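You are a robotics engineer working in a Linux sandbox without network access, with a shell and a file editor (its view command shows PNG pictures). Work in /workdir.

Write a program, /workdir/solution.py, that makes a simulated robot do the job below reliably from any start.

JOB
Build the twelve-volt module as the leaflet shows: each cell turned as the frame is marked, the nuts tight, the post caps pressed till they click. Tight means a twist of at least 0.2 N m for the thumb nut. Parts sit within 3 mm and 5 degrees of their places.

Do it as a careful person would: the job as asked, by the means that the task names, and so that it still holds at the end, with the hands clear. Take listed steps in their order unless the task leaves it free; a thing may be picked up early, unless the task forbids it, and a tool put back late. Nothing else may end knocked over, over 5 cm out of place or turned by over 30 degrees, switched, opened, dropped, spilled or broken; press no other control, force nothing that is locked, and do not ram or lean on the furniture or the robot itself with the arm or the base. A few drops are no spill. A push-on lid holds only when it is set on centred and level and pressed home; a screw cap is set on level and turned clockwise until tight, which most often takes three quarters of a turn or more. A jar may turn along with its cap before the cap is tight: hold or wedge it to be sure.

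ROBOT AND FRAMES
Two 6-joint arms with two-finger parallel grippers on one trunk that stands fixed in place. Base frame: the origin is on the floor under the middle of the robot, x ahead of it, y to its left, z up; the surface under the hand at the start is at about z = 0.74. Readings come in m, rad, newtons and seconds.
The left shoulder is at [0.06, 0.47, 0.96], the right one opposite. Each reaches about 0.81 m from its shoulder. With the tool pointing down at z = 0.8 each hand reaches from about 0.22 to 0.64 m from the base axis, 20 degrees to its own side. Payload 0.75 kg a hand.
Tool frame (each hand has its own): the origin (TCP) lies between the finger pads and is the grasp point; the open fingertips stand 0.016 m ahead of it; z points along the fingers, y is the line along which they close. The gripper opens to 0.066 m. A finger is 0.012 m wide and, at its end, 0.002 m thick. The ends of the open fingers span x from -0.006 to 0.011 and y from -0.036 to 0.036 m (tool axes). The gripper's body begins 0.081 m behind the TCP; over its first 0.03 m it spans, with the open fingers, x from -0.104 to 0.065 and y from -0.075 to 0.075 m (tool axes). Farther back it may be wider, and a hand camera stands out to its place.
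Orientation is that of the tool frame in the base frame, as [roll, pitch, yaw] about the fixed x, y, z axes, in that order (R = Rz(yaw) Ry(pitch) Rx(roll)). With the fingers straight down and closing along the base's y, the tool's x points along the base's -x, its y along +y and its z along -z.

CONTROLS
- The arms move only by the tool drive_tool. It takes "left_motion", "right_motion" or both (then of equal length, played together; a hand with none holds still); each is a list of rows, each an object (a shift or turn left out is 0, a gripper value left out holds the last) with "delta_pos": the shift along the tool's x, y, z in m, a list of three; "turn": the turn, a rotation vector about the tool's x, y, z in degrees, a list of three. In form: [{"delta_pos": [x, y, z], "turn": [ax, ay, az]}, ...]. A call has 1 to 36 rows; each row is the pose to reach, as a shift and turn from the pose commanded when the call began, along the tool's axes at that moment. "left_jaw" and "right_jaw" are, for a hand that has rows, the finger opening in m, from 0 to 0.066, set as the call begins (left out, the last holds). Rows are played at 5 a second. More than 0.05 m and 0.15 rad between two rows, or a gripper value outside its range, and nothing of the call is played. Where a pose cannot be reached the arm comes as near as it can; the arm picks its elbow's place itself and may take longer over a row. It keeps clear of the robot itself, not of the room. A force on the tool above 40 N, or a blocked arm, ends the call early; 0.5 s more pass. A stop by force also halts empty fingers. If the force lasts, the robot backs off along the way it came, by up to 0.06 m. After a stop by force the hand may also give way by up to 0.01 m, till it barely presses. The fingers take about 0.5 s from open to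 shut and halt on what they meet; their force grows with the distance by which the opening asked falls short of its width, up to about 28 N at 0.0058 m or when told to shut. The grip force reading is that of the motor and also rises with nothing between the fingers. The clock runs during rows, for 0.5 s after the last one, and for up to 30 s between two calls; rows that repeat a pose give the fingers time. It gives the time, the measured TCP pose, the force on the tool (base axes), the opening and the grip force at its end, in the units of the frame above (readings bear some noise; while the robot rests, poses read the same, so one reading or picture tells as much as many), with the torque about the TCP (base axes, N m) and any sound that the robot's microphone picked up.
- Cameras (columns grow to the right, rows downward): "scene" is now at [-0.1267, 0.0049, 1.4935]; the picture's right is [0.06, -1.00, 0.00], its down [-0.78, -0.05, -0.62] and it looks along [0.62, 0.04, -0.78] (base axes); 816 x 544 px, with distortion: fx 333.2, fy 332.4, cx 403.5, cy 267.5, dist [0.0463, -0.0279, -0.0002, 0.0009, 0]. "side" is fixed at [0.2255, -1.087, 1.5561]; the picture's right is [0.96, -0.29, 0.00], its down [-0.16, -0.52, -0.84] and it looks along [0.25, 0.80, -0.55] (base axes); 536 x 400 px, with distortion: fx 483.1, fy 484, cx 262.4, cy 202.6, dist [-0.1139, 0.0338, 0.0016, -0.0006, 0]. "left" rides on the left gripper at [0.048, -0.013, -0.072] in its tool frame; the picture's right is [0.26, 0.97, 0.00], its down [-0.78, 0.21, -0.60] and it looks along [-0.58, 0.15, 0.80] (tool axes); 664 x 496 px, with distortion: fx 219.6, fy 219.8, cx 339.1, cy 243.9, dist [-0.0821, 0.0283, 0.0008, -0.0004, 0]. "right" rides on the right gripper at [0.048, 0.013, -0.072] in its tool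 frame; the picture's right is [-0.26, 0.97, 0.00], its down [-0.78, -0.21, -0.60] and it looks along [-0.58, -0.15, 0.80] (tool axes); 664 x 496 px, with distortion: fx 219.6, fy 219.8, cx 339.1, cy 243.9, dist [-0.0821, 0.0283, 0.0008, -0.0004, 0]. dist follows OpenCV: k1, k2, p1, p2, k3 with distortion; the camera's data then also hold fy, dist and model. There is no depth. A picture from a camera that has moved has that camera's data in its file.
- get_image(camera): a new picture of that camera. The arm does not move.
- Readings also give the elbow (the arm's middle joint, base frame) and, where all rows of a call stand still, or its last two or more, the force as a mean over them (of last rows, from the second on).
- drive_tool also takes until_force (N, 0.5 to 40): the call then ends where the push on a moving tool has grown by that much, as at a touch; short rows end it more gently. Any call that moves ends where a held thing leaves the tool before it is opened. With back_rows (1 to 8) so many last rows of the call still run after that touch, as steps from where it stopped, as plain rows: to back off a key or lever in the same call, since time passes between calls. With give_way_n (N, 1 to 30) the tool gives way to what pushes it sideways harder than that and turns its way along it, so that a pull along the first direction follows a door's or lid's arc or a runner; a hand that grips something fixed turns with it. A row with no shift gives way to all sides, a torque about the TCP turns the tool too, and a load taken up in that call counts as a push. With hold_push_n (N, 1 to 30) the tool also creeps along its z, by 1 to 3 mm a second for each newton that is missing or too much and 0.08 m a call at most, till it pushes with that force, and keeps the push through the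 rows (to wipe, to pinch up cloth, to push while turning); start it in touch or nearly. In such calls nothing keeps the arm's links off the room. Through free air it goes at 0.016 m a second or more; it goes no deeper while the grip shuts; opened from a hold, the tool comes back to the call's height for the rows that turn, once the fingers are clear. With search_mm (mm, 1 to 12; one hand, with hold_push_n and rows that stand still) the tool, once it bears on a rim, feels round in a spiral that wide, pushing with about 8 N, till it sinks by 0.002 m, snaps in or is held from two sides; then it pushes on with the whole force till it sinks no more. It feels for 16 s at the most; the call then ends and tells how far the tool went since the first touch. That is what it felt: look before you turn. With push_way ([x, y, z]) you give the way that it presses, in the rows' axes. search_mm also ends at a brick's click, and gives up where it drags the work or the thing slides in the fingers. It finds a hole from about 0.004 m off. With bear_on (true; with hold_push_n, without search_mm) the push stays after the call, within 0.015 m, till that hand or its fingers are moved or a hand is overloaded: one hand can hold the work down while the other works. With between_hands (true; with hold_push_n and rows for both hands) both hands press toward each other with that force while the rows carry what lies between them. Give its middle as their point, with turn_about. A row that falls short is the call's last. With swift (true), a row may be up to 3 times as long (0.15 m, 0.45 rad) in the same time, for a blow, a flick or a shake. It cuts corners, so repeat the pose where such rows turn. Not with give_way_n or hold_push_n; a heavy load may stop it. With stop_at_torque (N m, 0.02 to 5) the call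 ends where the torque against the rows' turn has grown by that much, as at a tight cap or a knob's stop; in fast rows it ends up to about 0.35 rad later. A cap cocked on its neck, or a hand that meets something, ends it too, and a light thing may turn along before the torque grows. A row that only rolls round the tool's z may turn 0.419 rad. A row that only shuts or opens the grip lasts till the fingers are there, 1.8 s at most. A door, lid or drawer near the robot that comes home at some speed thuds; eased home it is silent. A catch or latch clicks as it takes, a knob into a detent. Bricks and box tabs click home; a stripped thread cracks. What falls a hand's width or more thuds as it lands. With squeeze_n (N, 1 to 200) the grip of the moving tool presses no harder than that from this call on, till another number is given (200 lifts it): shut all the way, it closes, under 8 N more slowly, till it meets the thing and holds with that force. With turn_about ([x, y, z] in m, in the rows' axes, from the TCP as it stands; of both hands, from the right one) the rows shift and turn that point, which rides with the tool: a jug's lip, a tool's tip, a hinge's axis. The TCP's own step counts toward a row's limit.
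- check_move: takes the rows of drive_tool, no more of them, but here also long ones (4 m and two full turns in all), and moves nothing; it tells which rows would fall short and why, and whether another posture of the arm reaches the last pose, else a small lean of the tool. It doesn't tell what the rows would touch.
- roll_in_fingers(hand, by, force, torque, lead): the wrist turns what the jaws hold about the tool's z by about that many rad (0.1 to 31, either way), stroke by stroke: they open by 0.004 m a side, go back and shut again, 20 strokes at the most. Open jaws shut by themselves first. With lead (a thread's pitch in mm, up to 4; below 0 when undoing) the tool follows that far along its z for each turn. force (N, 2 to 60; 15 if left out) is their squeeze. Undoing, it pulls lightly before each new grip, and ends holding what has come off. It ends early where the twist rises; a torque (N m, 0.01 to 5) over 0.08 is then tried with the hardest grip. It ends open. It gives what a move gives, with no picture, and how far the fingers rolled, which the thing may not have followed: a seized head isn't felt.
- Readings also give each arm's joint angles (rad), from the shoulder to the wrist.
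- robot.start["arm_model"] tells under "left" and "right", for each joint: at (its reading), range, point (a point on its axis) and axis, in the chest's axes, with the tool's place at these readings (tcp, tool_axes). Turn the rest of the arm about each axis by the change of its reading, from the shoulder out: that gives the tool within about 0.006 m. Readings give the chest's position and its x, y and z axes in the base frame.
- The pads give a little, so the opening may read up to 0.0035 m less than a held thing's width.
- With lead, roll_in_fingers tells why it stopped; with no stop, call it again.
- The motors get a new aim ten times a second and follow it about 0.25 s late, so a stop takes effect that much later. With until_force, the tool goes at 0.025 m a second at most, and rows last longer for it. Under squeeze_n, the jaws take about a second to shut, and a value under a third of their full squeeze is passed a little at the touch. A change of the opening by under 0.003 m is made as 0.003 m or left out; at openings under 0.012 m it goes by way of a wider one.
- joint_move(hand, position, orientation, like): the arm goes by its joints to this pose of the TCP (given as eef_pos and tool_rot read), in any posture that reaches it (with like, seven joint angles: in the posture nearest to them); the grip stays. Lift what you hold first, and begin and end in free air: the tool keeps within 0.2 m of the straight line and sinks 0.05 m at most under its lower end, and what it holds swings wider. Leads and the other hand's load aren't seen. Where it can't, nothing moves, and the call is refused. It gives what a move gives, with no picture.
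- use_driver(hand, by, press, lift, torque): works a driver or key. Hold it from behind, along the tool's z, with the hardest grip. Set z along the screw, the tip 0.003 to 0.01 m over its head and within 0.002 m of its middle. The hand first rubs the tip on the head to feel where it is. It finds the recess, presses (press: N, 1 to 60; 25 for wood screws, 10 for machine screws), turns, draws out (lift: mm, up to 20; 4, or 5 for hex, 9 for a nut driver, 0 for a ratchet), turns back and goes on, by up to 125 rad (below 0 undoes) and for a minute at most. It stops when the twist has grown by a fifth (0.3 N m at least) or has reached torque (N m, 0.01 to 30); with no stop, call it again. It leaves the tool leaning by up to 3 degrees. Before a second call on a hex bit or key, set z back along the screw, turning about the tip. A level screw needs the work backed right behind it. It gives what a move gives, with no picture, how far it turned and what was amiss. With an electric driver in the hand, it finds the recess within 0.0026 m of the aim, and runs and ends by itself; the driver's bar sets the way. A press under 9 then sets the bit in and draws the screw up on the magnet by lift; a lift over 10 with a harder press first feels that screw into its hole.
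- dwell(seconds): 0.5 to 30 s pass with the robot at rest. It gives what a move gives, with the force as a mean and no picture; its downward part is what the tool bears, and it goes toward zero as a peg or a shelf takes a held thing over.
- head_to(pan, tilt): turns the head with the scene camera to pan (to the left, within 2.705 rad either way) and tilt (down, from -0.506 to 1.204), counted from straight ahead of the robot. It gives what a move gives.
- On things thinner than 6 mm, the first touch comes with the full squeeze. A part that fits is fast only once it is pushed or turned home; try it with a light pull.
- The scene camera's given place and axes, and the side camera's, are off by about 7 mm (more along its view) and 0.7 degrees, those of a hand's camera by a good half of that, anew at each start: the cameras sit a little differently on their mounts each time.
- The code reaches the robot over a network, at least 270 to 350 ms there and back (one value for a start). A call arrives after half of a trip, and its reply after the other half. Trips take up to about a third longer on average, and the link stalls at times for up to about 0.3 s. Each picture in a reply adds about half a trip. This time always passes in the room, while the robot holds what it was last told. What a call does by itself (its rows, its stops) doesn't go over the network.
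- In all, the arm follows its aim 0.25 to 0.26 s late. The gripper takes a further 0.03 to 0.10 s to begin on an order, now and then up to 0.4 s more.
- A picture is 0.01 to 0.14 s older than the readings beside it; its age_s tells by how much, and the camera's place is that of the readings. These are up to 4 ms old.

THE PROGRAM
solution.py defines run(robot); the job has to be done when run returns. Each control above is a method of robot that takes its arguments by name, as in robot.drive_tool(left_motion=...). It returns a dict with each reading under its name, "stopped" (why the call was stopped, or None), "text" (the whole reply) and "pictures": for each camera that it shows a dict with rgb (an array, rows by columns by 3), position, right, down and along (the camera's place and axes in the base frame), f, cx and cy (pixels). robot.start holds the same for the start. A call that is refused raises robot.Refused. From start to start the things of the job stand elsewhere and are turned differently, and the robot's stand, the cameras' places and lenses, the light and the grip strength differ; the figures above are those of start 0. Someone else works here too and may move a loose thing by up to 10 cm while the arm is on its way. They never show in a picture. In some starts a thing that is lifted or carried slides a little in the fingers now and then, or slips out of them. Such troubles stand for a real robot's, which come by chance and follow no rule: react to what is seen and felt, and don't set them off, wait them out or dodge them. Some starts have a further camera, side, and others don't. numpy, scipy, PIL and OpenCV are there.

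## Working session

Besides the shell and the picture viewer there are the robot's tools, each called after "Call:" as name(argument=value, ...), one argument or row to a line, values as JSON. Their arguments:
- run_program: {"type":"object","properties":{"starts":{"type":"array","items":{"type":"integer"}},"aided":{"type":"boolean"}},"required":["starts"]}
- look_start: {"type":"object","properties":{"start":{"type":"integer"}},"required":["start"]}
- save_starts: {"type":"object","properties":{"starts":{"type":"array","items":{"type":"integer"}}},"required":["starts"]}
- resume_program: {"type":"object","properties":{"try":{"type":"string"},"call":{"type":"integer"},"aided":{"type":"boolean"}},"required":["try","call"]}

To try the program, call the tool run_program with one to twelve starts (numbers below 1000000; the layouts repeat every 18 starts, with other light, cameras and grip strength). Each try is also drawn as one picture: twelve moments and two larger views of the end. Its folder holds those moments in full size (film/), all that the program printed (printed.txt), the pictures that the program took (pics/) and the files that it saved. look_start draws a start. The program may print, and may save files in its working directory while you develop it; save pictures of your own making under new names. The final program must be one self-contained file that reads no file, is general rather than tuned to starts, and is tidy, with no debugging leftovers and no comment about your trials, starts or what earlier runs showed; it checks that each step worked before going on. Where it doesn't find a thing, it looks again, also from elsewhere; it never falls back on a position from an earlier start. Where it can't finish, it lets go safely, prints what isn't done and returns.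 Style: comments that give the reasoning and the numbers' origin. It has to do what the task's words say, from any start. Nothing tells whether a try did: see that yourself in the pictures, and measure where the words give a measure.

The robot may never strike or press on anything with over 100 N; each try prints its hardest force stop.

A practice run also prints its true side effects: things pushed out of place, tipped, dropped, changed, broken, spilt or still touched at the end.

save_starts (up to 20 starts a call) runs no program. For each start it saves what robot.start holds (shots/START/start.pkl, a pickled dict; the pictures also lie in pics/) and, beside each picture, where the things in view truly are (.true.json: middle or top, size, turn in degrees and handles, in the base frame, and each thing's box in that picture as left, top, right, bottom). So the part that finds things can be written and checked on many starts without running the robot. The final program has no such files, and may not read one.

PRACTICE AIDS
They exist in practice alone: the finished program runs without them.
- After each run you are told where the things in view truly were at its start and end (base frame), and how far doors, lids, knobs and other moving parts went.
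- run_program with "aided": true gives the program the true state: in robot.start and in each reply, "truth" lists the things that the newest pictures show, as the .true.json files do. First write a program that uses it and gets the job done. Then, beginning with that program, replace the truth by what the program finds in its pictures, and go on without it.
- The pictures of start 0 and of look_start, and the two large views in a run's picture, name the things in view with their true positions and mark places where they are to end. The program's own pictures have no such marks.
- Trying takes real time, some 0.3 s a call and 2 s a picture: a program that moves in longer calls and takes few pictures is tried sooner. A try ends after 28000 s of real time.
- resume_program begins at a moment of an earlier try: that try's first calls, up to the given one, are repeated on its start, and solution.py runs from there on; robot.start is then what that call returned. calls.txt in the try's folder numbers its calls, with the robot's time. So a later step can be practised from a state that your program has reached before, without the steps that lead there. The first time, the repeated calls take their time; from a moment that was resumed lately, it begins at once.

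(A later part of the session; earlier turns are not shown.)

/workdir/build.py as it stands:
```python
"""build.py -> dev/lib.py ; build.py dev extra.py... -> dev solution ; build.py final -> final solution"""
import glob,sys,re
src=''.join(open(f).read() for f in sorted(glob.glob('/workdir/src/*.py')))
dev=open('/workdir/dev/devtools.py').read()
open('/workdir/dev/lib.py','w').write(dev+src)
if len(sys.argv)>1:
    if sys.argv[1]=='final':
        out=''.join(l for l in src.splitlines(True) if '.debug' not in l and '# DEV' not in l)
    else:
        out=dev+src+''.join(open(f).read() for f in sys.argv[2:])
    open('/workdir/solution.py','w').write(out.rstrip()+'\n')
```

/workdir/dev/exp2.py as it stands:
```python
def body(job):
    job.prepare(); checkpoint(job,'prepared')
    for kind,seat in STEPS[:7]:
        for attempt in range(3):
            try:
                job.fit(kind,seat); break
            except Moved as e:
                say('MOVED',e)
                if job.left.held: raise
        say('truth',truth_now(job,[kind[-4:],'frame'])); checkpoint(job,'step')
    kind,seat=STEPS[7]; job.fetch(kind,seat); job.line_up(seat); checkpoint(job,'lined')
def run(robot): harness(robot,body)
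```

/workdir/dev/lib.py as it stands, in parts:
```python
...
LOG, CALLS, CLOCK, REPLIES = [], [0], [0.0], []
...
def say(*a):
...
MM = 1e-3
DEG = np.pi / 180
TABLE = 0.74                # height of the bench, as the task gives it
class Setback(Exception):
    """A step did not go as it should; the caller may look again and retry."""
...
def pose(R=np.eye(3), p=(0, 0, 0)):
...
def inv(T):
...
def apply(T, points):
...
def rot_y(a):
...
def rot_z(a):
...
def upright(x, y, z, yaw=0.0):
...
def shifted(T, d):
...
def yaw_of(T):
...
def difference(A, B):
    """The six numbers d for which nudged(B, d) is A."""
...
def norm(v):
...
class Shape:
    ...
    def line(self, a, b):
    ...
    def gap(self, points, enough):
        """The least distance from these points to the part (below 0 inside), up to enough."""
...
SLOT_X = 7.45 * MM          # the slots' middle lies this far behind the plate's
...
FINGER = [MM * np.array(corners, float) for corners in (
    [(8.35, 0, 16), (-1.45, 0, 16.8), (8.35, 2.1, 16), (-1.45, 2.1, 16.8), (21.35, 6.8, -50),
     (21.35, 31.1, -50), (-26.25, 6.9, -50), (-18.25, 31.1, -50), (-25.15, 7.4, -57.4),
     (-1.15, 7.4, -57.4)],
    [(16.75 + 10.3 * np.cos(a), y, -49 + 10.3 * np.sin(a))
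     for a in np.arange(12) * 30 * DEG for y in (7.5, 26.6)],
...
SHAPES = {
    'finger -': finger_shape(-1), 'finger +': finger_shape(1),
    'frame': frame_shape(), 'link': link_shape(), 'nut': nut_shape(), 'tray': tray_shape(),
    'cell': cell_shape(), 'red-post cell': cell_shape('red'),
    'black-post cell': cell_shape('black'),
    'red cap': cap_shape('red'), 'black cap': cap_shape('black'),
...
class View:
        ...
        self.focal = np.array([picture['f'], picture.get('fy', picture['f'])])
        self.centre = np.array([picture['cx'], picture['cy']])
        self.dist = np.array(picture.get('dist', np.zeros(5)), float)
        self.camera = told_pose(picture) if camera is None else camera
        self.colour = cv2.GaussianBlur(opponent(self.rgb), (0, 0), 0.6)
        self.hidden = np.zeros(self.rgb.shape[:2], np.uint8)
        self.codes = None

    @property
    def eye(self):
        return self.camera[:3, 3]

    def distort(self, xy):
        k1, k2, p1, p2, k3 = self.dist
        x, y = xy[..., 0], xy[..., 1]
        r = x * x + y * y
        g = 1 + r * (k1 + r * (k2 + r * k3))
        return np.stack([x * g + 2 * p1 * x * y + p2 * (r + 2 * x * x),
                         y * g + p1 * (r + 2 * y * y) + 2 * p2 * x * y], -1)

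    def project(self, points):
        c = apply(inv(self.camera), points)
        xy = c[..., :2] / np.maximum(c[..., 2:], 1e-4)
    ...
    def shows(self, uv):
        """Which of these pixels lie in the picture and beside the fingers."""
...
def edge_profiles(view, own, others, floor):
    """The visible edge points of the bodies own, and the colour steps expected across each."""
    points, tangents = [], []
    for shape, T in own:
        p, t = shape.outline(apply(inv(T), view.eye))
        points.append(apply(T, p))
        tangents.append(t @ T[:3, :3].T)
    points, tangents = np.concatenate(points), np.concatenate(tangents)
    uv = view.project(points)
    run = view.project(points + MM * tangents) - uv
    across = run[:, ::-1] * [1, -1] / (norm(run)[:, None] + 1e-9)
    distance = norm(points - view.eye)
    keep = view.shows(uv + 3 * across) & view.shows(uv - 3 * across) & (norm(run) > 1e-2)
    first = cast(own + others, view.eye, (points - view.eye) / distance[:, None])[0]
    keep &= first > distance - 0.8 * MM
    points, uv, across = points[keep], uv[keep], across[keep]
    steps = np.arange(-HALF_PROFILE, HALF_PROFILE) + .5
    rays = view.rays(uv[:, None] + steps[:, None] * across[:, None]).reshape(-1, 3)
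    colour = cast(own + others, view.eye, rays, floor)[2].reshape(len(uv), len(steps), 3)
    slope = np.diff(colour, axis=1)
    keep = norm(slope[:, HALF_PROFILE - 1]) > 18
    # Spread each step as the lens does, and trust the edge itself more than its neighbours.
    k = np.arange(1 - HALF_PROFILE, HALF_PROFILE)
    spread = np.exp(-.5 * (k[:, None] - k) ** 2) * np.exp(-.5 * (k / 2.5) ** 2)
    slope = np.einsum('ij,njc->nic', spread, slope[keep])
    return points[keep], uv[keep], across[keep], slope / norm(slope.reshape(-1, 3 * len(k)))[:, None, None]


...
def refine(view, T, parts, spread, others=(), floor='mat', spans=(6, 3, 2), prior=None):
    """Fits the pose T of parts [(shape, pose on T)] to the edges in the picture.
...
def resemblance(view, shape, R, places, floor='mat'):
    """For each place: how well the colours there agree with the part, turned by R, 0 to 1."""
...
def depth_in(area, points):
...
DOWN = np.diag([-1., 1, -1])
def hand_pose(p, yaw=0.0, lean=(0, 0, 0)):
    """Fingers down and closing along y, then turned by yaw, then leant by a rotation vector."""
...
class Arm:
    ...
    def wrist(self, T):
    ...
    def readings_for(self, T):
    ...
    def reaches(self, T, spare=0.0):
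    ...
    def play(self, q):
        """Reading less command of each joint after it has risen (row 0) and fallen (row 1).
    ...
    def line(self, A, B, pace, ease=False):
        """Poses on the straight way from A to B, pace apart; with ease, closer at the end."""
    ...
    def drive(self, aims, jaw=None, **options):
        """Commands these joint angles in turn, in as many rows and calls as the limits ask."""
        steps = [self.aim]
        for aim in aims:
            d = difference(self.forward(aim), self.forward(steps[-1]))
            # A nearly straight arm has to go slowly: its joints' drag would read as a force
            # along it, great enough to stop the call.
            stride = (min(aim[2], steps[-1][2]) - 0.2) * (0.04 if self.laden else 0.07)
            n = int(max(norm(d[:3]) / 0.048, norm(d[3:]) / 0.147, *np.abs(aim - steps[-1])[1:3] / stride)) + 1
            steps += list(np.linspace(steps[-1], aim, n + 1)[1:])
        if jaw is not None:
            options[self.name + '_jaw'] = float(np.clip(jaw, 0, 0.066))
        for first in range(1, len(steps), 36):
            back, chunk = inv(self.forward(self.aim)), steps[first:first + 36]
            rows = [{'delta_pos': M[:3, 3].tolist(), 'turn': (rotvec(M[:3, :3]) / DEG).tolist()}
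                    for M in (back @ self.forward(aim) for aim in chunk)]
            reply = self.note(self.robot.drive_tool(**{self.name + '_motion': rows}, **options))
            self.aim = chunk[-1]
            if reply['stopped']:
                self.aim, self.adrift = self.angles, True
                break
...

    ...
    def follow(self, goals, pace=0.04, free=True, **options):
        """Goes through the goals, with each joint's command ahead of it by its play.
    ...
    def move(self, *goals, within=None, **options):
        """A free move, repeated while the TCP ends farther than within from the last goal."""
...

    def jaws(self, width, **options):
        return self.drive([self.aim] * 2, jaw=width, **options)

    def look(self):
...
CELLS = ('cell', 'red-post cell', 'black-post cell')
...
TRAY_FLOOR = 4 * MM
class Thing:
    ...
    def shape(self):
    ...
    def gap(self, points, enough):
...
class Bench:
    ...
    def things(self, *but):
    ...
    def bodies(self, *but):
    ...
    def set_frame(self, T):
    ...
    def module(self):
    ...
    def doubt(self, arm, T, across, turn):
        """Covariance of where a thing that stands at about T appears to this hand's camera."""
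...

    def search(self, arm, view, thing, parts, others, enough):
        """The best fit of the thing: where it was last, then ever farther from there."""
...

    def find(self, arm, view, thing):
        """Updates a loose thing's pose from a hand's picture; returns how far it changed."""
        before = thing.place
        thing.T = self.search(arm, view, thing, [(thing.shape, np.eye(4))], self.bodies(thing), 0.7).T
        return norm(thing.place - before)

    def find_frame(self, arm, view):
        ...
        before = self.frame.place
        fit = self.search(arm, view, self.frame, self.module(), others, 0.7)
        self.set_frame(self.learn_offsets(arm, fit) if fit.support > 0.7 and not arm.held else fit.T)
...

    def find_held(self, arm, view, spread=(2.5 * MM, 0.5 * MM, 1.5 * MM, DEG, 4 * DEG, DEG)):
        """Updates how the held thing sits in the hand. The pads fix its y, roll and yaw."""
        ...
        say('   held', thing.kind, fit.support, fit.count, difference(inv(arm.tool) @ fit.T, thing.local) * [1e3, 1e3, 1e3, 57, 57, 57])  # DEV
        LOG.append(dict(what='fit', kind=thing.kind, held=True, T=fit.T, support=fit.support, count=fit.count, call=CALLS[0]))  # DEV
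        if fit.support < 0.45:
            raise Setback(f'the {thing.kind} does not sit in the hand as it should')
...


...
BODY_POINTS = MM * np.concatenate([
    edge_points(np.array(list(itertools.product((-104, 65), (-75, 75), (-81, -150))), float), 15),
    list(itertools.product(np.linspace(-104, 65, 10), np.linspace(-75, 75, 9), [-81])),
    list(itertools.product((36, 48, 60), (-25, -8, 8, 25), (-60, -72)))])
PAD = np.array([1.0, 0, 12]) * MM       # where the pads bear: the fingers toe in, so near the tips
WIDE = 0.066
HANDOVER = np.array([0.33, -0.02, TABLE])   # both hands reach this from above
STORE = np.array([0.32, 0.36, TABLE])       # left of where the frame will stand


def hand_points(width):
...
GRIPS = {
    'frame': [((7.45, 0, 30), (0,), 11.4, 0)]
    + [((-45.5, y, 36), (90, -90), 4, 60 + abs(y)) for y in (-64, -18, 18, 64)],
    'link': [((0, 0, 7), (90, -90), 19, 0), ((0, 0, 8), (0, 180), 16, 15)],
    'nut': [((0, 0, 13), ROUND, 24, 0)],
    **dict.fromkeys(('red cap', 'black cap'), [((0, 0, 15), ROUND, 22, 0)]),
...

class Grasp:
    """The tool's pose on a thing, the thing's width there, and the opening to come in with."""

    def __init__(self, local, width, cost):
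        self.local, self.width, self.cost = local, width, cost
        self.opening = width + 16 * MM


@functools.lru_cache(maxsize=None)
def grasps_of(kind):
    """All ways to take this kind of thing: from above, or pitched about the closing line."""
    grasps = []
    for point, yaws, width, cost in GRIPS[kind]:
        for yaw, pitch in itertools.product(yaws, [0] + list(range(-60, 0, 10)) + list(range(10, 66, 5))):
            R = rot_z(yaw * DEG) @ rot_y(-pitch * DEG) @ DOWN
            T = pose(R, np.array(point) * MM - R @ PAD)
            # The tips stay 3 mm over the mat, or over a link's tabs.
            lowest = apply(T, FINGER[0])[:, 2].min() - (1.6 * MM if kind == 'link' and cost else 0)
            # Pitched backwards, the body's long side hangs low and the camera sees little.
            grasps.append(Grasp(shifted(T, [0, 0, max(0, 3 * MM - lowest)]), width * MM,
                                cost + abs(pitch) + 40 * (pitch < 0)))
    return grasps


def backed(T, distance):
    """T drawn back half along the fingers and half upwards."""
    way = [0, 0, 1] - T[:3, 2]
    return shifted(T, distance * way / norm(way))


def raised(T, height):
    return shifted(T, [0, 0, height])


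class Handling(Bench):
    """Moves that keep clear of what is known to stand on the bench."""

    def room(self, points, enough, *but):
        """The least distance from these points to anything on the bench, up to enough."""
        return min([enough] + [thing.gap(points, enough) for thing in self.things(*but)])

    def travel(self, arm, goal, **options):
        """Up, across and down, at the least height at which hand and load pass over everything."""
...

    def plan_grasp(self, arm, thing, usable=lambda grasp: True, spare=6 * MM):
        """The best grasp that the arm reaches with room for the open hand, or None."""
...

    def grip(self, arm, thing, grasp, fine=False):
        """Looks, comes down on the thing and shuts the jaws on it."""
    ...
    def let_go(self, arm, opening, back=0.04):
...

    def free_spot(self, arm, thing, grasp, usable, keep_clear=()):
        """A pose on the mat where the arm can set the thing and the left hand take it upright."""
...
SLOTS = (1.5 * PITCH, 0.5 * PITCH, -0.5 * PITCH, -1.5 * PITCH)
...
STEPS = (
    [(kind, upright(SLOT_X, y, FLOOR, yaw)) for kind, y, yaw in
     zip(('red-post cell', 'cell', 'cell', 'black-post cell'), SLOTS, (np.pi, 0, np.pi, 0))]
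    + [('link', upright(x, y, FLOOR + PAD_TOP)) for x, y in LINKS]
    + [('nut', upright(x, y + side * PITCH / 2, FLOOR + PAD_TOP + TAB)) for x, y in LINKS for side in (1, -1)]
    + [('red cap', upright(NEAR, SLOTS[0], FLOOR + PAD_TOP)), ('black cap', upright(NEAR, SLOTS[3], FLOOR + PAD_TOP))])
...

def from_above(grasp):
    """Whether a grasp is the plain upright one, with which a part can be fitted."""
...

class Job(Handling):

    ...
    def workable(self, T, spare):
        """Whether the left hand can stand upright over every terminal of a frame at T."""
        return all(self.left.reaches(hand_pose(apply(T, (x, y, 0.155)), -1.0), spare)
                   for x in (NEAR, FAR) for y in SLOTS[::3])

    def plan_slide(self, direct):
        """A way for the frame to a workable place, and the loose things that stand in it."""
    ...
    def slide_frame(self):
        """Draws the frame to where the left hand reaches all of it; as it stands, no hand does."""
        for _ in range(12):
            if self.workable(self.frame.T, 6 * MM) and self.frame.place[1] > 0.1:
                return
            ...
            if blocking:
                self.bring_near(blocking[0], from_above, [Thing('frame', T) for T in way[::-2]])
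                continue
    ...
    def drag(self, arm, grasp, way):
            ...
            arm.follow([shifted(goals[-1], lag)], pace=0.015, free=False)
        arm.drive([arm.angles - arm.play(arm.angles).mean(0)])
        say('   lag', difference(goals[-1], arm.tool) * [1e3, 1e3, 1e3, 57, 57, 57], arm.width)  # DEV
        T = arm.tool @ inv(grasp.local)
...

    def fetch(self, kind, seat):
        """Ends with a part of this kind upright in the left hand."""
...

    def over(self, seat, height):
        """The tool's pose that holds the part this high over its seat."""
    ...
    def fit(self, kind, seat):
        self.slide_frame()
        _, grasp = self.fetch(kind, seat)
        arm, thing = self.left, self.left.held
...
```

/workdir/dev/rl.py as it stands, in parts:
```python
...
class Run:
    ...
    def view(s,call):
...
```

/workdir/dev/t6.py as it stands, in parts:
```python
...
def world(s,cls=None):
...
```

View /tmp/v.png

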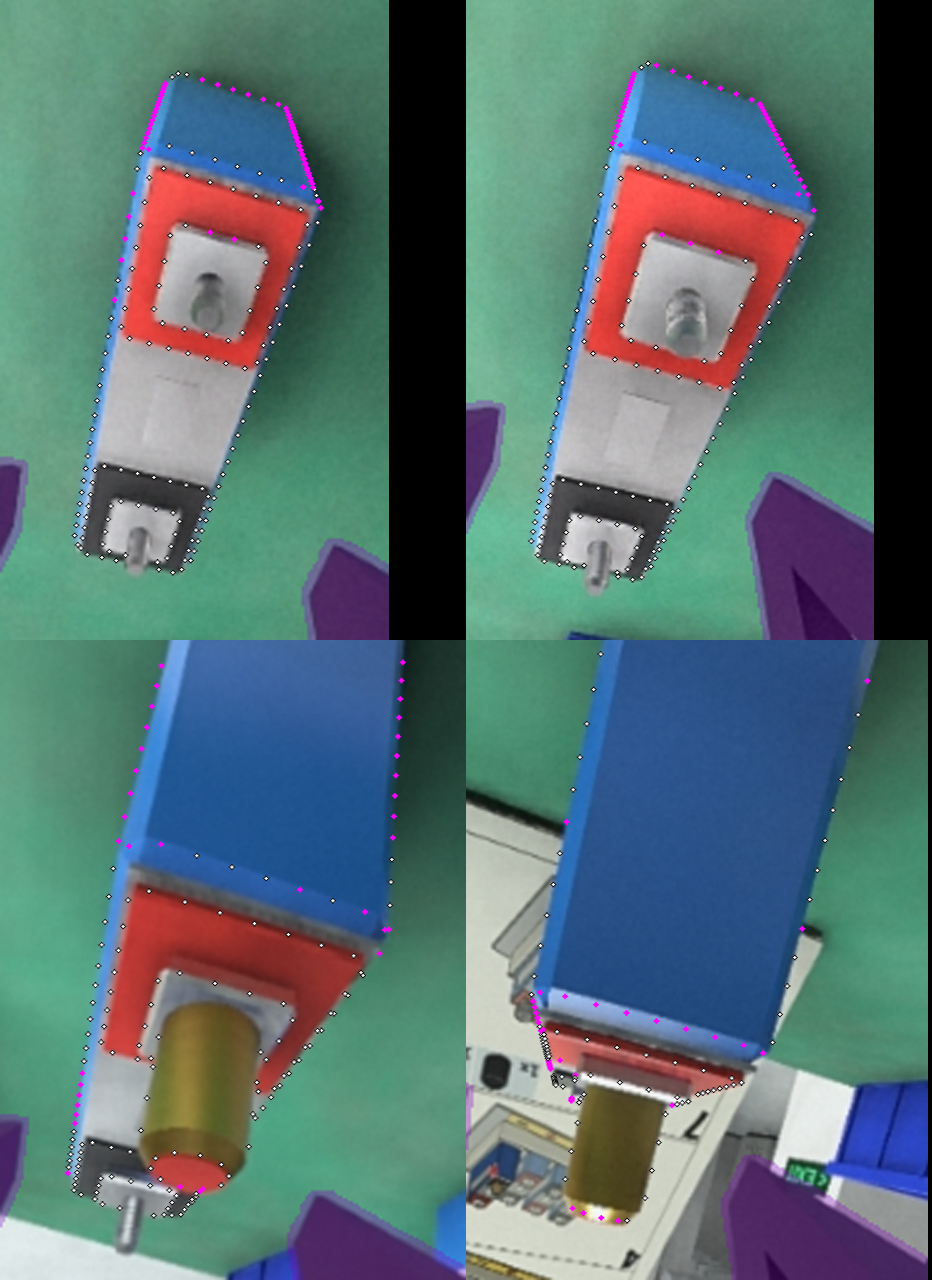

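```bash
cd /workdir; cat > dev/ed.py <<'E'
def sub(f,a,b):
    f='/workdir/'+f; s=open(f).read(); assert s.count(a)==1,(f,a,s.count(a)); open(f,'w').write(s.replace(a,b))
def between(f,a,b,new):
    f='/workdir/'+f; s=open(f).read(); assert s.count(a)==1,(f,a,s.count(a)); i=s.index(a); j=s.index(b,i) if b else len(s); open(f,'w').write(s[:i]+new+s[j:])
E
python3 - <<'E'
import sys; sys.path.insert(0,'/workdir/dev')
from ed import *
f='src/c_view.py'
sub(f,'''    keep = view.shows(uv + 3 * across) & view.shows(uv - 3 * across) & (norm(run) > 1e-2)
''','''    # An edge that is seen nearly end on keeps fewer of its points.
    share = norm(run) / (MM * view.focal[0] / distance)
    keep = 1.4 * share > np.arange(1, len(uv) + 1) * 0.618 % 1
    keep &= view.shows(uv + 3 * across) & view.shows(uv - 3 * across)
''')
f='src/f_bench.py'
between(f,'    def search(self','    def find(self','''    def search(self, arm, view, thing, parts, others):
        """The best fit of the thing: where it was last, then ever farther from there."""
        def merit(fit):
            colour = resemblance(view, thing.shape, fit.T[:3, :3], fit.T[None, :3, 3], thing.floor)[0]
            return fit.support * max(colour, 0.01) ** 0.5 * (fit.count >= 20)

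        level = upright(*thing.place[:2], TABLE + TRAY_FLOOR * (thing.floor == 'tray'), yaw_of(thing.T))
        best = refine(view, thing.T, parts, self.doubt(arm, level, 5 * MM, 3 * DEG), others,
                      thing.floor, spans=(8, 4, 2), prior=level)
        say('   direct', thing.kind, best.support, best.count, difference(best.T, thing.T) * [1e3, 1e3, 1e3, 57, 57, 57])  # DEV
        # Whoever else works here may have moved it by 10 cm.
        for radius, swing in ((0.03, 15 * DEG), (0.14, np.pi)):
            if best.support > 0.7:
                break
            for colour, T in spot(view, thing.shape, level[:3, 3], radius, yaw_of(level), swing, 4, thing.floor):
                taken = any(norm(other.place - T[:3, 3]) < 0.02 for other in self.loose if other is not thing)
                if colour > 0.1 and not taken:
                    fit = refine(view, T, parts, self.doubt(arm, T, 6 * MM, 5 * DEG), others,
                                 thing.floor, spans=(12, 7, 4, 2))
                    say('   spot', radius, colour, fit.support, fit.count, difference(fit.T, thing.T) * [1e3, 1e3, 1e3, 57, 57, 57])  # DEV
                    best = fit if merit(fit) > 1.1 * merit(best) else best
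        LOG.append(dict(what='fit', kind=thing.kind, T=best.T, prior=thing.T, support=best.support, count=best.count, call=CALLS[0], parts=names(parts), others=names(others), floor=thing.floor))  # DEV
        if best.support < 0.5 or best.count < 20:
            raise Setback(f'the {thing.kind} is not to be seen')
        return best

''')
sub(f,"self.bodies(thing), 0.7).T","self.bodies(thing)).T")
sub(f,"self.module(), others, 0.7)","self.module(), others)")
sub(f,"T=fit.T, support=fit.support, count=fit.count, call=CALLS[0]))  # DEV\n        if fit.support < 0.45","T=fit.T, prior=arm.tool @ thing.local, support=fit.support, count=fit.count, call=CALLS[0], parts=[(thing.kind, np.eye(4))], others=names(self.bodies()), floor='mat'))  # DEV\n        if fit.support < 0.45")
open('/workdir/dev/devtools.py','a').write('''def names(bodies):
    n={id(s):k for k,s in SHAPES.items()}
    return [(n[id(s)],T) for s,T in bodies]
''')
f='src/e_arm.py'
sub(f,'''            stride = (min(aim[2], steps[-1][2]) - 0.2) * (0.04 if self.laden else 0.07)
''','''            stride = (min(aim[2], steps[-1][2]) - 0.2) * np.array([0.02, 0.04] if self.laden else [0.07, 0.07])
''')
f='src/g_handling.py'
between(f,'class Grasp:','def backed(','''class Grasp:
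    """The tool's pose on a thing, the thing's width there, and the opening to come in with."""

    def __init__(self, local, width, cost):
        self.local, self.width, self.cost = local, width, cost
        self.opening = width + 16 * MM

    @functools.cached_property
    def approach(self):
        """Points, on the thing's axes, that the open hand passes on its way in."""
        points = hand_points(self.opening)
        return np.concatenate([apply(backed(self.local, d), points) for d in (0, 0.02, 0.04, 0.06)])


@functools.lru_cache(maxsize=None)
def grasps_of(kind):
    """All ways to take this kind of thing: from above, or pitched about the closing line."""
    grasps = []
    for point, yaws, width, cost in GRIPS[kind]:
        for yaw, pitch in itertools.product(yaws, [0] + list(range(-60, 0, 10)) + list(range(10, 66, 5))):
            R = rot_z(yaw * DEG) @ rot_y(-pitch * DEG) @ DOWN
            T = pose(R, np.array(point) * MM - R @ PAD)
            # The tips stay 3 mm over the mat, or over a link's tabs.
            lowest = apply(T, FINGER[0])[:, 2].min() - (1.6 * MM if kind == 'link' and cost else 0)
            # Pitched backwards, the body's long side hangs low and the camera sees little.
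            grasp = Grasp(shifted(T, [0, 0, max(0, 3 * MM - lowest)]), width * MM,
                          cost + abs(pitch) + 40 * (pitch < 0))
            if (apply(grasp.local, BODY_POINTS)[:, 2].min() > 0.012
                    and SHAPES[kind].gap(grasp.approach, 3 * MM) == 3 * MM):
                grasps.append(grasp)
    return grasps


def from_above(grasp):
    """Whether a grasp is the plain upright one, with which a part can be fitted."""
    return grasp.cost == 0


def lifts(arm, kind, place, spare=0.0):
    """Whether the arm can lift this kind of thing there."""
    return kind not in CELLS or norm((place - arm.shoulder)[:2]) < LIFTING_REACH - spare


''')
sub(f,"WIDE = 0.066\n","""WIDE = 0.066
LIFTING_REACH = 0.545       # from the shoulder; its motor stalls under a cell at about 0.6 m
NOTHING = np.zeros((0, 3))
""")
between(f,'    def plan_grasp(self','    def grip(self','''    def in_way(self, points, margin, *but):
        return [thing for thing in self.things(*but) if thing.gap(points, margin) < margin]

    def grasp_options(self, arm, kind, T, spare=6 * MM):
        """(cost, grasp) for all grasps that the arm reaches on a thing at T, the best first."""
        rated = []
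        for grasp in grasps_of(kind):
            tool = T @ grasp.local
            if arm.reaches(tool, spare):
                q = arm.readings_for(tool)
                rated.append((grasp.cost + 3 * abs(q[5]) + 5 * abs(q[3])
                              + 1e3 * max(0, norm(arm.wrist(tool)) - 0.58), grasp))
        return sorted(rated, key=lambda pair: pair[0])

    def plan_grasp(self, arm, thing, usable=lambda grasp: True, spare=6 * MM, T=None):
        """The best grasp with room for the open hand (were the thing at T), or None."""
        T = thing.level if T is None else T
        for _, grasp in self.grasp_options(arm, thing.kind, T, spare):
            if usable(grasp) and not self.in_way(apply(T, grasp.approach), 5 * MM, thing, self.tray):
                return grasp
        return None

    def takeable(self, thing, T, spare=6 * MM):
        """The grasp with which the left hand could lift the thing upright at T, or None."""
        if lifts(self.left, thing.kind, T[:3, 3], spare):
            return self.plan_grasp(self.left, thing, from_above, spare, T)
        return None

''')
between(f,'    def free_spot(self',None,'''    def places_for(self, thing, wish, margin):
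        """Places on the mat where the left hand could lift the thing, the nearest to wish first."""
        places = np.array(list(itertools.product(np.arange(0.28, 0.6, 0.02), np.arange(-0.1, 0.72, 0.02), [TABLE])))
        half = (thing.shape.high - thing.shape.low)[:2].min() / 2
        places = places[(norm(places - self.left.shoulder) < 0.62) & (depth_in(self.area, places) > half + margin)]
        return [place for place in places[np.argsort(norm(places - wish))]
                if lifts(self.left, thing.kind, place, 0.018)]

    def free_spot(self, arm, thing, grasp, keep_clear):
        """A pose on the mat where the arm can set the thing and the left hand take it upright."""
        wish = HANDOVER if arm is self.right else thing.place if thing.kind in CELLS else STORE
        for place in self.places_for(thing, wish, 0.018):
            # The left hand keeps the spot free where the right one hands things over.
            if (arm is self.left and norm(place - HANDOVER) < 0.14) or self.in_way(place[None], 0.04, thing):
                continue
            poses = [upright(*place, yaw) for yaw in np.arange(0, 2 * np.pi, np.pi / 12)]
            poses = [T for T in poses if arm.reaches(T @ grasp.local, 0.012) and lifts(arm, thing.kind, place)]
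            for T in sorted(poses, key=lambda T: np.abs(arm.readings_for(T @ grasp.local)[[3, 5]]).sum()):
                cage = apply(T, thing.shape.cage)
                if (depth_in(self.area, cage).min() > 0.018 and not self.in_way(cage, 0.03, thing)
                        and (arm is self.right or Thing(thing.kind, T).gap(keep_clear, 0.03) == 0.03)
                        and not self.in_way(apply(T, grasp.approach), 0.012, thing)
                        and self.takeable(thing, T, 0.018)):
                    return T
        return None

    def set_down(self, arm, spot, grasp):
        self.travel(arm, raised(spot @ inv(arm.held.local), 0.022))
        self.find_held(arm, arm.look())
        # 2 mm beyond the mat, which the soft joints turn into a newton or so.
        arm.follow([raised(spot @ inv(arm.held.local), -2 * MM)], pace=0.012, free=False)
        say('   set down', arm.held.kind, difference(arm.tool @ arm.held.local, spot) * [1e3, 1e3, 1e3, 57, 57, 57])  # DEV
        self.leave(arm, grasp)

    def leave(self, arm, grasp):
        """Lets go of a thing that stands on the mat."""
        thing, T = arm.held, arm.tool @ arm.held.local
        thing.T = upright(*T[:2, 3], TABLE, yaw_of(T))
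        self.loose.append(thing)
        arm.held = None
        if thing.kind in CELLS:
            # Without the cell's weight the same command would hold the hand a centimetre higher.
            arm.relax()
        self.let_go(arm, grasp.opening)

    def carry(self, arm, thing, grasp, spot):
        say('carry', thing.kind, arm.name, grasp.cost, thing.place * 1e3, '->', spot[:3, 3] * 1e3)  # DEV
        self.take(arm, thing, grasp)
        self.set_down(arm, spot, grasp)

    def draw(self, arm, thing, grasp, way):
        """Draws a cell along the mat, with about half of its weight on the hand."""
        say('draw', thing.kind, arm.name, grasp.cost, thing.place * 1e3, '->', way[-1][:3, 3] * 1e3)  # DEV
        self.take(arm, thing, grasp)
        sink = (way[0] @ grasp.local)[2, 3] - arm.tool[2, 3] + 5 * MM
        arm.follow([raised(T @ grasp.local, -sink) for T in way[1:]], free=False)
        say('   drawn', difference(arm.tool @ thing.local, way[-1]) * [1e3, 1e3, 1e3, 57, 57, 57])  # DEV
        self.leave(arm, grasp)

    # A move is (cost, points that it sweeps, a function that plans the rest and returns the
    # action or None). Costs count like the grasps': degrees of pitch, and millimetres of way.

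    def carrying_moves(self, thing, keep_clear):
        def plan(arm, grasp):
            spot = self.free_spot(arm, thing, grasp, keep_clear)
            return None if spot is None else functools.partial(self.carry, arm, thing, grasp, spot)

        options = [(cost + 100 * (arm is self.right), arm, grasp) for arm in self.arms
                   for cost, grasp in self.grasp_options(arm, thing.kind, thing.level)
                   if lifts(arm, thing.kind, thing.place, 6 * MM)]
        for cost, arm, grasp in sorted(options, key=lambda option: option[0]):
            yield cost, apply(thing.level, grasp.approach), functools.partial(plan, arm, grasp)

    def drawing_moves(self, thing, keep_clear):
        arm, start, cage = self.left, thing.level, thing.shape.cage
        options = self.grasp_options(arm, thing.kind, start)[:16]
        # The cage is widened by 7 mm, as the cell strays from the line that far.
        cage = cage + 7 * MM * np.sign(cage) * [1, 1, 0]
        for place in self.places_for(thing, thing.place, 0.05)[:80]:
            for turn in np.array([0, 20, -20, 40, -40]) * DEG:
                shares = np.linspace(0, 1, int(norm(place - thing.place) / 0.02 + abs(turn) / 0.2) + 2)
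                way = [upright(*start[:3, 3] + s * (place - start[:3, 3]), yaw_of(start) + s * turn) for s in shares]
                swept = np.concatenate([apply(T, cage) for T in way[1:]])
                if self.in_way(swept, 5 * MM, *self.loose):
                    continue
                regrasp = [grasp for _, grasp in self.grasp_options(arm, thing.kind, way[-1], 0.018) if from_above(grasp)]
                fitting = [grasp for _, grasp in options if all(arm.reaches(T @ grasp.local, 6 * MM) for T in way)]
                for grasp in fitting[:3] if regrasp else ():
                    hand = [apply(T, grasp.approach) for T in way[:1] + way[-1:]] + [apply(way[-1], regrasp[0].approach)]
                    hand += [apply(T @ grasp.local, hand_points(grasp.opening)) for T in way[1:-1]]
                    cost = 1e3 * norm(place - thing.place) + abs(turn) / DEG + grasp.cost
                    cost += 100 * (Thing(thing.kind, way[-1]).gap(keep_clear, 0.012) < 0.012)
                    yield (cost, np.concatenate([swept] + hand),
                           lambda grasp=grasp, way=way: functools.partial(self.draw, arm, thing, grasp, way))

    def next_move(self, thing, keep_clear=NOTHING, waiting=()):
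        """The next action towards having the thing takeable and clear of these points, or None.

        If other loose things are in the way, it is a move of one of them.
        """
        heavy = not any(lifts(arm, thing.kind, thing.place, 6 * MM) for arm in self.arms)
        rated = []
        for cost, swept, plan in (self.drawing_moves if heavy else self.carrying_moves)(thing, keep_clear):
            blocking = self.in_way(swept, 5 * MM, thing, self.tray)
            if all(other in self.loose and other not in waiting for other in blocking):
                rated.append((cost + sum(300 if other.kind in CELLS else 150 for other in blocking), swept, plan, blocking))
                # The moves come with the cheap ones first, so a free one is seldom bettered.
                if sum(not move[3] for move in rated) == 12:
                    break
        tried = []
        for _, swept, plan, blocking in sorted(rated, key=lambda move: move[0]):
            if not blocking:
                action = plan()
            elif blocking[0] not in tried and len(waiting) < 3:
                tried.append(blocking[0])
                action = self.next_move(blocking[0], np.r_[keep_clear, swept], waiting + (thing,))
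            else:
                continue
            if action:
                return action
        return None

    def bring_near(self, thing, keep_clear=NOTHING):
        action = self.next_move(thing, keep_clear)
        if not action:
            raise Setback(f'neither hand gets at the {thing.kind}')
        action()


''')
sub('src/f_bench.py','''    @property
    def floor(self):''','''    @property
    def level(self):
        """Its pose without the tilt that a single picture leaves uncertain."""
        return upright(*self.place, yaw_of(self.T))

    @property
    def floor(self):''')
sub('src/e_arm.py','''    def jaws(self, width, **options):''','''    def relax(self):
        """Commands the pose where the hand is, so that it no longer presses or pulls."""
        self.drive([self.angles - self.play(self.angles).mean(0)])

    def jaws(self, width, **options):''')
f='src/h_job.py'
between(f,'def from_above(grasp)','class Job','')
sub(f,"        arm.drive([arm.angles - arm.play(arm.angles).mean(0)])\n","        arm.relax()\n")
sub(f,"self.bring_near(blocking[0], from_above, [Thing('frame', T) for T in way[::-2]])","self.bring_near(blocking[0], np.concatenate([apply(T, self.frame.shape.cage) for T in way]))")
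sub(f,"        for _ in range(12):\n            if self.workable","        for _ in range(20):\n            if self.workable")
sub(f,'''        return all(self.left.reaches(hand_pose(apply(T, (x, y, 0.155)), -1.0), spare)
                   for x in (NEAR, FAR) for y in SLOTS[::3])
''','''        return all(self.left.reaches(hand_pose(apply(T, (x, y, 0.155)), -1.0), spare)
                   and lifts(self.left, 'cell', apply(T, (SLOT_X, y, 0)), spare)
                   for x in (NEAR, FAR) for y in SLOTS[::3])
''')
between(f,'    def fetch(self','    def over(self','''    def fetch(self, kind):
        """Ends with a part of this kind upright in the left hand."""
        for _ in range(12):
            stock = [thing for thing in self.loose if thing.kind == kind]
            if not stock:
                raise Setback(f'no {kind} is to be seen')
            stock.sort(key=lambda thing: norm(thing.place - self.left.shoulder))
            for thing in stock:
                grasp = self.takeable(thing, thing.level)
                if grasp:
                    say('take', kind, thing.place * 1e3)  # DEV
                    self.take(self.left, thing, grasp, fine=True)
                    return grasp
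            self.bring_near(stock[0])
        raise Setback(f'the {kind} does not come within reach')

''')
sub(f,"_, grasp = self.fetch(kind, seat)","grasp = self.fetch(kind)")
E
cat > dev/t7.py <<'E'
from t6 import *
import lib,sys
out=[]
lib.say=lambda *a: None
class Dry(Job):
    def take(s,arm,thing,grasp,fine=False): s.loose.remove(thing); arm.held=thing; thing.local=inv(grasp.local); out.append('%s%d:%s'%(arm.name[0],pitch(grasp)+.5,thing.kind[:5]))
    def set_down(s,arm,spot,grasp): t=arm.held; arm.held=None; t.T=spot; s.loose.append(t); out[-1]+='>(%d,%d)'%tuple(spot[:2,3]*100+.5)
    def draw(s,arm,thing,grasp,way): out.append('%s%d:%s(%d,%d)~(%d,%d)'%(arm.name[0],pitch(grasp)+.5,thing.kind[:5],*thing.place[:2]*100+.5,*way[-1][:2,3]*100+.5)); thing.T=way[-1]
    def drag(s,arm,grasp,way): s.set_frame(way[-1]); out.append('DRAG%s%d(%d,%d)'%(arm.name[0],pitch(grasp)+.5,*way[-1][:2,3]*100+.5))
if __name__=='__main__':
  for s in map(int,sys.argv[1:]) if sys.argv[1:] else range(18):
    b=world(s,Dry); t0=time.time(); out.clear()
    b.area=np.array([[-1,0,.29 if s%2 else .25],[1,0,-.95],[0,1,-.62],[0,-1,-.7]])
    try:
        for kind,seat in STEPS:
            b.slide_frame(); b.fetch(kind); t=b.left.held; b.left.held=None; t.local=seat; t.T=b.frame.T@seat; b.fitted.append(t); out[-1]='|' if kind in CELLS else ''
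    except Setback as e: out.append('FAIL '+str(e))
    print(s,'%.1fs'%(time.time()-t0),' '.join(o for o in out if o and not('nut' in o or 'link' in o) or 'FAIL' in o),set(o.split('>')[1] for o in out if '>' in o and ('nut' in o or 'link' in o)),flush=True)
E
python3 build.py; cd dev; (python3 t7.py 0 1 2 3 4 5 6 7 8 > /tmp/a.txt &  python3 t7.py 9 10 11 12 13 14 15 16 17 > /tmp/b.txt; wait); cat /tmp/a.txt /tmp/b.txt
```

```text
0 24.0s l0:red c>(32,36) l0:black>(36,40) DRAGl30(39,17) l0:cell(57,28)~(54,28) l0:cell>(46,38) l25:red-p(66,21)~(54,28) | | | l25:black(72,41)~(58,40) | {'(32,-1)'}
1 11.4s l0:red c>(32,36) l10:black>(36,40) DRAGl45(41,16) l0:cell(58,31)~(56,32) l0:cell>(50,36) l0:red-p(56,21)~(54,26) | | l0:cell(62,37)~(56,38) | | {'(32,-1)'}
2 13.7s l0:cell(49,13)~(46,14) l0:cell>(52,30) l15:red c>(32,36) l35:black>(36,40) DRAGr25(36,6) DRAGl0(36,17) l0:cell>(56,36) l40:red-p(64,12)~(52,22) | | | l40:black(74,22)~(54,26) | {'(32,-1)'}
3 9.4s l0:cell>(54,28) l0:red c>(32,36) l0:black>(36,32) DRAGl20(41,16) l0:cell>(50,38) l55:red-p(68,12)~(54,28) | | l10:cell(64,35)~(58,40) | l0:black(62,48)~(58,48) | {'(32,-1)'}
4 30.0s l0:red c>(32,36) l0:black>(36,40) DRAGl20(54,7) DRAGl20(41,17) l0:cell(58,30)~(56,32) l20:red-p(67,23)~(54,26) | | l30:cell(74,35)~(56,36) | l15:black(70,42)~(58,42) | {'(32,-1)'}
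5 3.5s l0:red c>(32,36) l0:black>(36,40) DRAGl10(42,17) | | l0:cell(65,47)~(58,44) | | {'(32,-1)', '(40,36)', '(32,30)'}
6 28.3s l30:red-p(62,14)~(48,16) l0:red-p>(32,16) l0:cell>(44,40) l0:red c>(32,36) l0:black>(32,42) DRAGl25(52,2) DRAGl35(45,21) | | l0:black(59,34)~(56,38) l0:black>(52,46) l10:cell(64,27)~(56,38) | | {'(32,-1)'}
7 37.6s l0:cell>(46,36) l0:red c>(32,36) l10:black>(32,30) DRAGl25(44,17) l0:cell>(44,38) l25:red-p(67,21)~(54,30) | | l0:black>(56,42) l20:cell(69,30)~(56,32) | | {'(32,-1)'}
8 16.9s l0:red-p(47,10)~(44,12) l0:red-p>(30,22) l0:black>(50,32) l10:red c>(32,36) l10:black>(36,40) DRAGr0(42,-1) DRAGl15(42,16) | l0:black>(48,38) l10:cell(61,23)~(56,32) | l25:cell(65,15)~(56,32) | | {'(32,-1)'}
9 33.5s l30:red c>(32,36) l0:black>(36,40) DRAGr45(41,8) DRAGl0(39,17) l0:cell(58,25)~(54,26) l0:cell>(50,38) l15:red-p(61,15)~(52,22) | | | l20:black(70,41)~(58,42) | {'(32,-1)'}
10 13.8s l35:red c>(32,36) l15:black>(36,40) DRAGr15(36,6) DRAGl0(36,16) l20:cell(65,17)~(52,22) l0:cell>(44,36) l45:red-p(63,6)~(50,18) | | | | {'(32,-1)'}
11 14.5s l0:cell(51,17)~(50,18) l0:cell>(50,34) l0:black>(58,40) l15:red c>(32,36) l0:black>(36,40) DRAGr30(44,2) DRAGl0(41,17) l0:cell>(44,38) l35:red-p(67,11)~(54,26) | | l15:cell(65,27)~(56,32) | | {'(32,-1)'}
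12 4.1s l0:red c>(32,36) l0:black>(36,32) DRAGl30(41,16) l0:red-p(55,22)~(54,26) | | l25:cell(68,28)~(56,32) | | {'(32,-1)'}
13 6.0s l10:red-p(61,25)~(54,26) l0:red-p>(50,38) l0:black>(32,36) l0:red c>(36,40) DRAGl30(44,18) | l0:cell(59,32)~(56,32) | l10:cell(67,43)~(58,44) | | {'(32,-1)', '(38,34)'}
14 15.8s l0:red c>(32,36) l10:black>(36,32) DRAGl35(41,16) l0:cell(59,27)~(54,28) l0:cell>(48,36) l20:red-p(62,18)~(54,28) | | l0:cell(61,35)~(56,34) | l10:black(65,48)~(58,48) | {'(32,-1)'}
15 16.0s l0:red c>(32,36) l0:black>(36,40) DRAGl20(52,4) DRAGl30(42,17) l0:cell(60,27)~(56,32) l0:cell>(48,40) l10:red-p(60,21)~(54,30) | | l0:cell(60,38)~(58,40) | | {'(32,-1)'}
16 6.0s l0:red c>(32,36) l10:black>(36,32) DRAGl30(53,2) DRAGl30(36,16) | l0:cell(63,38)~(58,40) | l10:cell(61,27)~(54,26) | l0:black(64,48)~(58,48) | {'(32,-1)'}
17 14.2s l0:cell>(46,36) l0:red c>(32,36) r0:black>(32,-1) l0:black>(32,42) DRAGr45(39,9) DRAGl0(39,16) l0:cell>(56,38) l35:red-p(66,16)~(54,26) | | | l10:black(66,31)~(56,32) | {'(32,-1)'}
```

```bash
cd /workdir; sed -i 's/job.fetch(kind,seat)/job.fetch(kind)/' dev/exp2.py; python3 build.py dev dev/main1.py dev/exp2.py
```

```text
(no output)
```

Call:
run_program(
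  starts=[0,1,3,5],
  aided=true,
)

```text
start 0: the program ran to its end; ended at 599 s after 295 calls; force stops 0; side effects: none; picture: runs/015_start0/film.png
truly, at the start (base frame, m): module frame middle [0.538, 0.013, 0.762], turned -97.0 degrees; red-post cell middle [0.657, 0.208, 0.793], turned -78.0 degrees; two-stud cell middle [0.573, 0.277, 0.79], turned 82.0 degrees; two-stud cell middle [0.585, 0.367, 0.79], turned -96.0 degrees; black-post cell middle [0.719, 0.408, 0.793], turned -74.0 degrees; sleeved copper link middle [0.649, -0.275, 0.747], turned -112.0 degrees; sleeved copper link middle [0.625, -0.39, 0.747], turned -76.0 degrees; sleeved copper link middle [0.438, -0.364, 0.747], turned -71.0 degrees; thumb nut middle [0.522, -0.168, 0.753], turned -89.0 degrees; thumb nut middle [0.522, -0.218, 0.753], turned -89.0 degrees; thumb nut middle [0.523, -0.268, 0.753], turned -89.0 degrees; thumb nut middle [0.574, -0.168, 0.753], turned -89.0 degrees; thumb nut middle [0.574, -0.218, 0.753], turned -89.0 degrees; thumb nut middle [0.575, -0.268, 0.753], turned -89.0 degrees; red post cap middle [0.403, 0.116, 0.753], turned -88.0 degrees; black post cap middle [0.39, 0.047, 0.753], turned -106.0 degrees
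truly, at the end (base frame, m): module frame middle [0.398, 0.17, 0.762], turned -98.0 degrees; red-post cell middle [0.414, 0.238, 0.802], turned -98.0 degrees; two-stud cell middle [0.408, 0.192, 0.799], turned 82.0 degrees; two-stud cell middle [0.402, 0.147, 0.799], turned -98.0 degrees; black-post cell middle [0.395, 0.1, 0.802], turned 82.0 degrees; sleeved copper link middle [0.374, 0.173, 0.842], turned -98.0 degrees; sleeved copper link middle [0.431, 0.118, 0.842], turned 82.0 degrees; sleeved copper link middle [0.444, 0.209, 0.842], turned 82.0 degrees; thumb nut middle [0.32, -0.02, 0.749], turned -59.0 degrees; thumb nut middle [0.522, -0.218, 0.753], turned -89.0 degrees; thumb nut middle [0.523, -0.268, 0.753], turned -89.0 degrees; thumb nut middle [0.574, -0.168, 0.753], turned -89.0 degrees; thumb nut middle [0.574, -0.218, 0.753], turned -89.0 degrees; thumb nut middle [0.575, -0.268, 0.753], turned -89.0 degrees; red post cap middle [0.322, 0.36, 0.753], turned -60.0 degrees; black post cap middle [0.361, 0.4, 0.753], turned -76.0 degrees
FAILED Setback('the nut is not to be seen') 598.4 295

start 1: the program ran to its end; ended at 446 s after 224 calls; force stops 0; side effects: none; picture: runs/015_start1/film.png
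truly, at the start (base frame, m): module frame middle [0.551, 0.003, 0.762], turned -91.0 degrees; red-post cell middle [0.565, 0.214, 0.793], turned -55.0 degrees; two-stud cell middle [0.584, 0.308, 0.79], turned 84.0 degrees; two-stud cell middle [0.62, 0.371, 0.79], turned -100.0 degrees; black-post cell middle [0.591, 0.453, 0.793], turned -91.0 degrees; sleeved copper link middle [0.656, -0.387, 0.747], turned -99.0 degrees; sleeved copper link middle [0.61, -0.242, 0.747], turned -90.0 degrees; sleeved copper link middle [0.417, -0.374, 0.747], turned -81.0 degrees; thumb nut middle [0.492, -0.172, 0.753], turned -97.0 degrees; thumb nut middle [0.486, -0.222, 0.753], turned -97.0 degrees; thumb nut middle [0.48, -0.272, 0.753], turned -97.0 degrees; thumb nut middle [0.543, -0.179, 0.753], turned -97.0 degrees; thumb nut middle [0.537, -0.228, 0.753], turned -97.0 degrees; thumb nut middle [0.531, -0.278, 0.753], turned -97.0 degrees; red post cap middle [0.424, 0.053, 0.753], turned -86.0 degrees; black post cap middle [0.387, -0.029, 0.753], turned -102.0 degrees
truly, at the end (base frame, m): module frame middle [0.412, 0.16, 0.762], turned -94.0 degrees; red-post cell middle [0.424, 0.228, 0.802], turned -94.0 degrees; two-stud cell middle [0.421, 0.182, 0.799], turned 86.0 degrees; two-stud cell middle [0.418, 0.136, 0.799], turned -94.0 degrees; black-post cell middle [0.414, 0.09, 0.802], turned 86.0 degrees; sleeved copper link middle [0.656, -0.387, 0.747], turned -99.0 degrees; sleeved copper link middle [0.456, 0.201, 0.842], turned -94.0 degrees; sleeved copper link middle [0.417, -0.374, 0.747], turned -81.0 degrees; thumb nut middle [0.492, -0.172, 0.753], turned -97.0 degrees; thumb nut middle [0.486, -0.222, 0.753], turned -97.0 degrees; thumb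 nut middle [0.48, -0.272, 0.753], turned -97.0 degrees; thumb nut middle [0.543, -0.179, 0.753], turned -97.0 degrees; thumb nut middle [0.537, -0.228, 0.753], turned -97.0 degrees; thumb nut middle [0.531, -0.278, 0.753], turned -97.0 degrees; red post cap middle [0.32, 0.36, 0.753], turned -57.0 degrees; black post cap middle [0.358, 0.402, 0.753], turned 15.0 degrees
FAILED Setback('the link is not to be seen') 444.9 224

start 3: the program ran to its end; ended at 211 s after 96 calls; force stops 0; side effects: none; picture: runs/015_start3/film.png
truly, at the start (base frame, m): module frame middle [0.519, 0.04, 0.762], turned -90.0 degrees; red-post cell middle [0.684, 0.122, 0.793], turned -81.0 degrees; two-stud cell middle [0.52, 0.276, 0.79], turned 72.0 degrees; two-stud cell middle [0.643, 0.348, 0.79], turned -127.0 degrees; black-post cell middle [0.623, 0.479, 0.793], turned -68.0 degrees; sleeved copper link middle [0.713, -0.28, 0.747], turned -68.0 degrees; sleeved copper link middle [0.641, -0.26, 0.747], turned -85.0 degrees; sleeved copper link middle [0.613, -0.363, 0.747], turned -76.0 degrees; thumb nut middle [0.462, -0.17, 0.753], turned -71.0 degrees; thumb nut middle [0.478, -0.218, 0.753], turned -71.0 degrees; thumb nut middle [0.494, -0.265, 0.753], turned -71.0 degrees; thumb nut middle [0.511, -0.154, 0.753], turned -71.0 degrees; thumb nut middle [0.527, -0.201, 0.753], turned -71.0 degrees; thumb nut middle [0.543, -0.248, 0.753], turned -71.0 degrees; red post cap middle [0.402, 0.094, 0.753], turned -92.0 degrees; black post cap middle [0.417, 0.004, 0.753], turned -88.0 degrees
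truly, at the end (base frame, m): module frame middle [0.377, 0.165, 0.762], turned -91.0 degrees; red-post cell middle [0.515, 0.22, 0.793], turned -82.0 degrees; two-stud cell middle [0.515, 0.323, 0.79], turned 75.0 degrees; two-stud cell middle [0.643, 0.348, 0.79], turned -127.0 degrees; black-post cell middle [0.623, 0.479, 0.793], turned -68.0 degrees; sleeved copper link middle [0.713, -0.28, 0.747], turned -68.0 degrees; sleeved copper link middle [0.641, -0.26, 0.747], turned -85.0 degrees; sleeved copper link middle [0.613, -0.363, 0.747], turned -76.0 degrees; thumb nut middle [0.462, -0.17, 0.753], turned -71.0 degrees; thumb nut middle [0.478, -0.218, 0.753], turned -71.0 degrees; thumb nut middle [0.494, -0.265, 0.753], turned -71.0 degrees; thumb nut middle [0.511, -0.154, 0.753], turned -71.0 degrees; thumb nut middle [0.527, -0.201, 0.753], turned -71.0 degrees; thumb nut middle [0.543, -0.248, 0.753], turned -71.0 degrees; red post cap middle [0.318, 0.361, 0.753], turned -77.0 degrees; black post cap middle [0.377, 0.362, 0.753], turned -44.0 degrees
FAILED Setback('the left arm stopped: stopped in row 7 (left hand): the held thing left the tool; the commanded pose is now the measured one') 211.0 96

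start 5: the program ran to its end; ended at 505 s after 253 calls; force stops 0; side effects: none; picture: runs/015_start5/film.png
truly, at the start (base frame, m): module frame middle [0.554, 0.14, 0.762], turned -105.0 degrees; red-post cell middle [0.54, 0.314, 0.793], turned -85.0 degrees; two-stud cell middle [0.587, 0.389, 0.79], turned 108.0 degrees; two-stud cell middle [0.646, 0.472, 0.79], turned -88.0 degrees; black-post cell middle [0.485, 0.485, 0.793], turned -93.0 degrees; sleeved copper link middle [0.627, -0.154, 0.747], turned -72.0 degrees; sleeved copper link middle [0.636, -0.255, 0.747], turned -93.0 degrees; sleeved copper link middle [0.396, -0.178, 0.747], turned -52.0 degrees; thumb nut middle [0.495, -0.048, 0.753], turned -87.0 degrees; thumb nut middle [0.497, -0.098, 0.753], turned -87.0 degrees; thumb nut middle [0.5, -0.148, 0.753], turned -87.0 degrees; thumb nut middle [0.547, -0.046, 0.753], turned -87.0 degrees; thumb nut middle [0.549, -0.096, 0.753], turned -87.0 degrees; thumb nut middle [0.552, -0.146, 0.753], turned -87.0 degrees; red post cap middle [0.425, 0.022, 0.753], turned -78.0 degrees; black post cap middle [0.395, 0.158, 0.753], turned -64.0 degrees
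truly, at the end (base frame, m): module frame middle [0.447, 0.17, 0.762], turned -102.0 degrees; red-post cell middle [0.469, 0.236, 0.802], turned -102.0 degrees; two-stud cell middle [0.459, 0.191, 0.799], turned 78.0 degrees; two-stud cell middle [0.449, 0.146, 0.799], turned -103.0 degrees; black-post cell middle [0.439, 0.101, 0.802], turned 78.0 degrees; sleeved copper link middle [0.424, 0.175, 0.842], turned -103.0 degrees; sleeved copper link middle [0.476, 0.117, 0.842], turned -103.0 degrees; sleeved copper link middle [0.496, 0.207, 0.842], turned 78.0 degrees; thumb nut middle [0.316, 0.297, 0.749], turned -149.0 degrees; thumb nut middle [0.497, -0.098, 0.753], turned -87.0 degrees; thumb nut middle [0.5, -0.148, 0.753], turned -87.0 degrees; thumb nut middle [0.547, -0.046, 0.753], turned -87.0 degrees; thumb nut middle [0.549, -0.096, 0.753], turned -87.0 degrees; thumb nut middle [0.552, -0.146, 0.753], turned -87.0 degrees; red post cap middle [0.382, 0.359, 0.753], turned -47.0 degrees; black post cap middle [0.321, 0.359, 0.753], turned -49.0 degrees
FAILED Setback('the nut is not to be seen') 503.8 253
```

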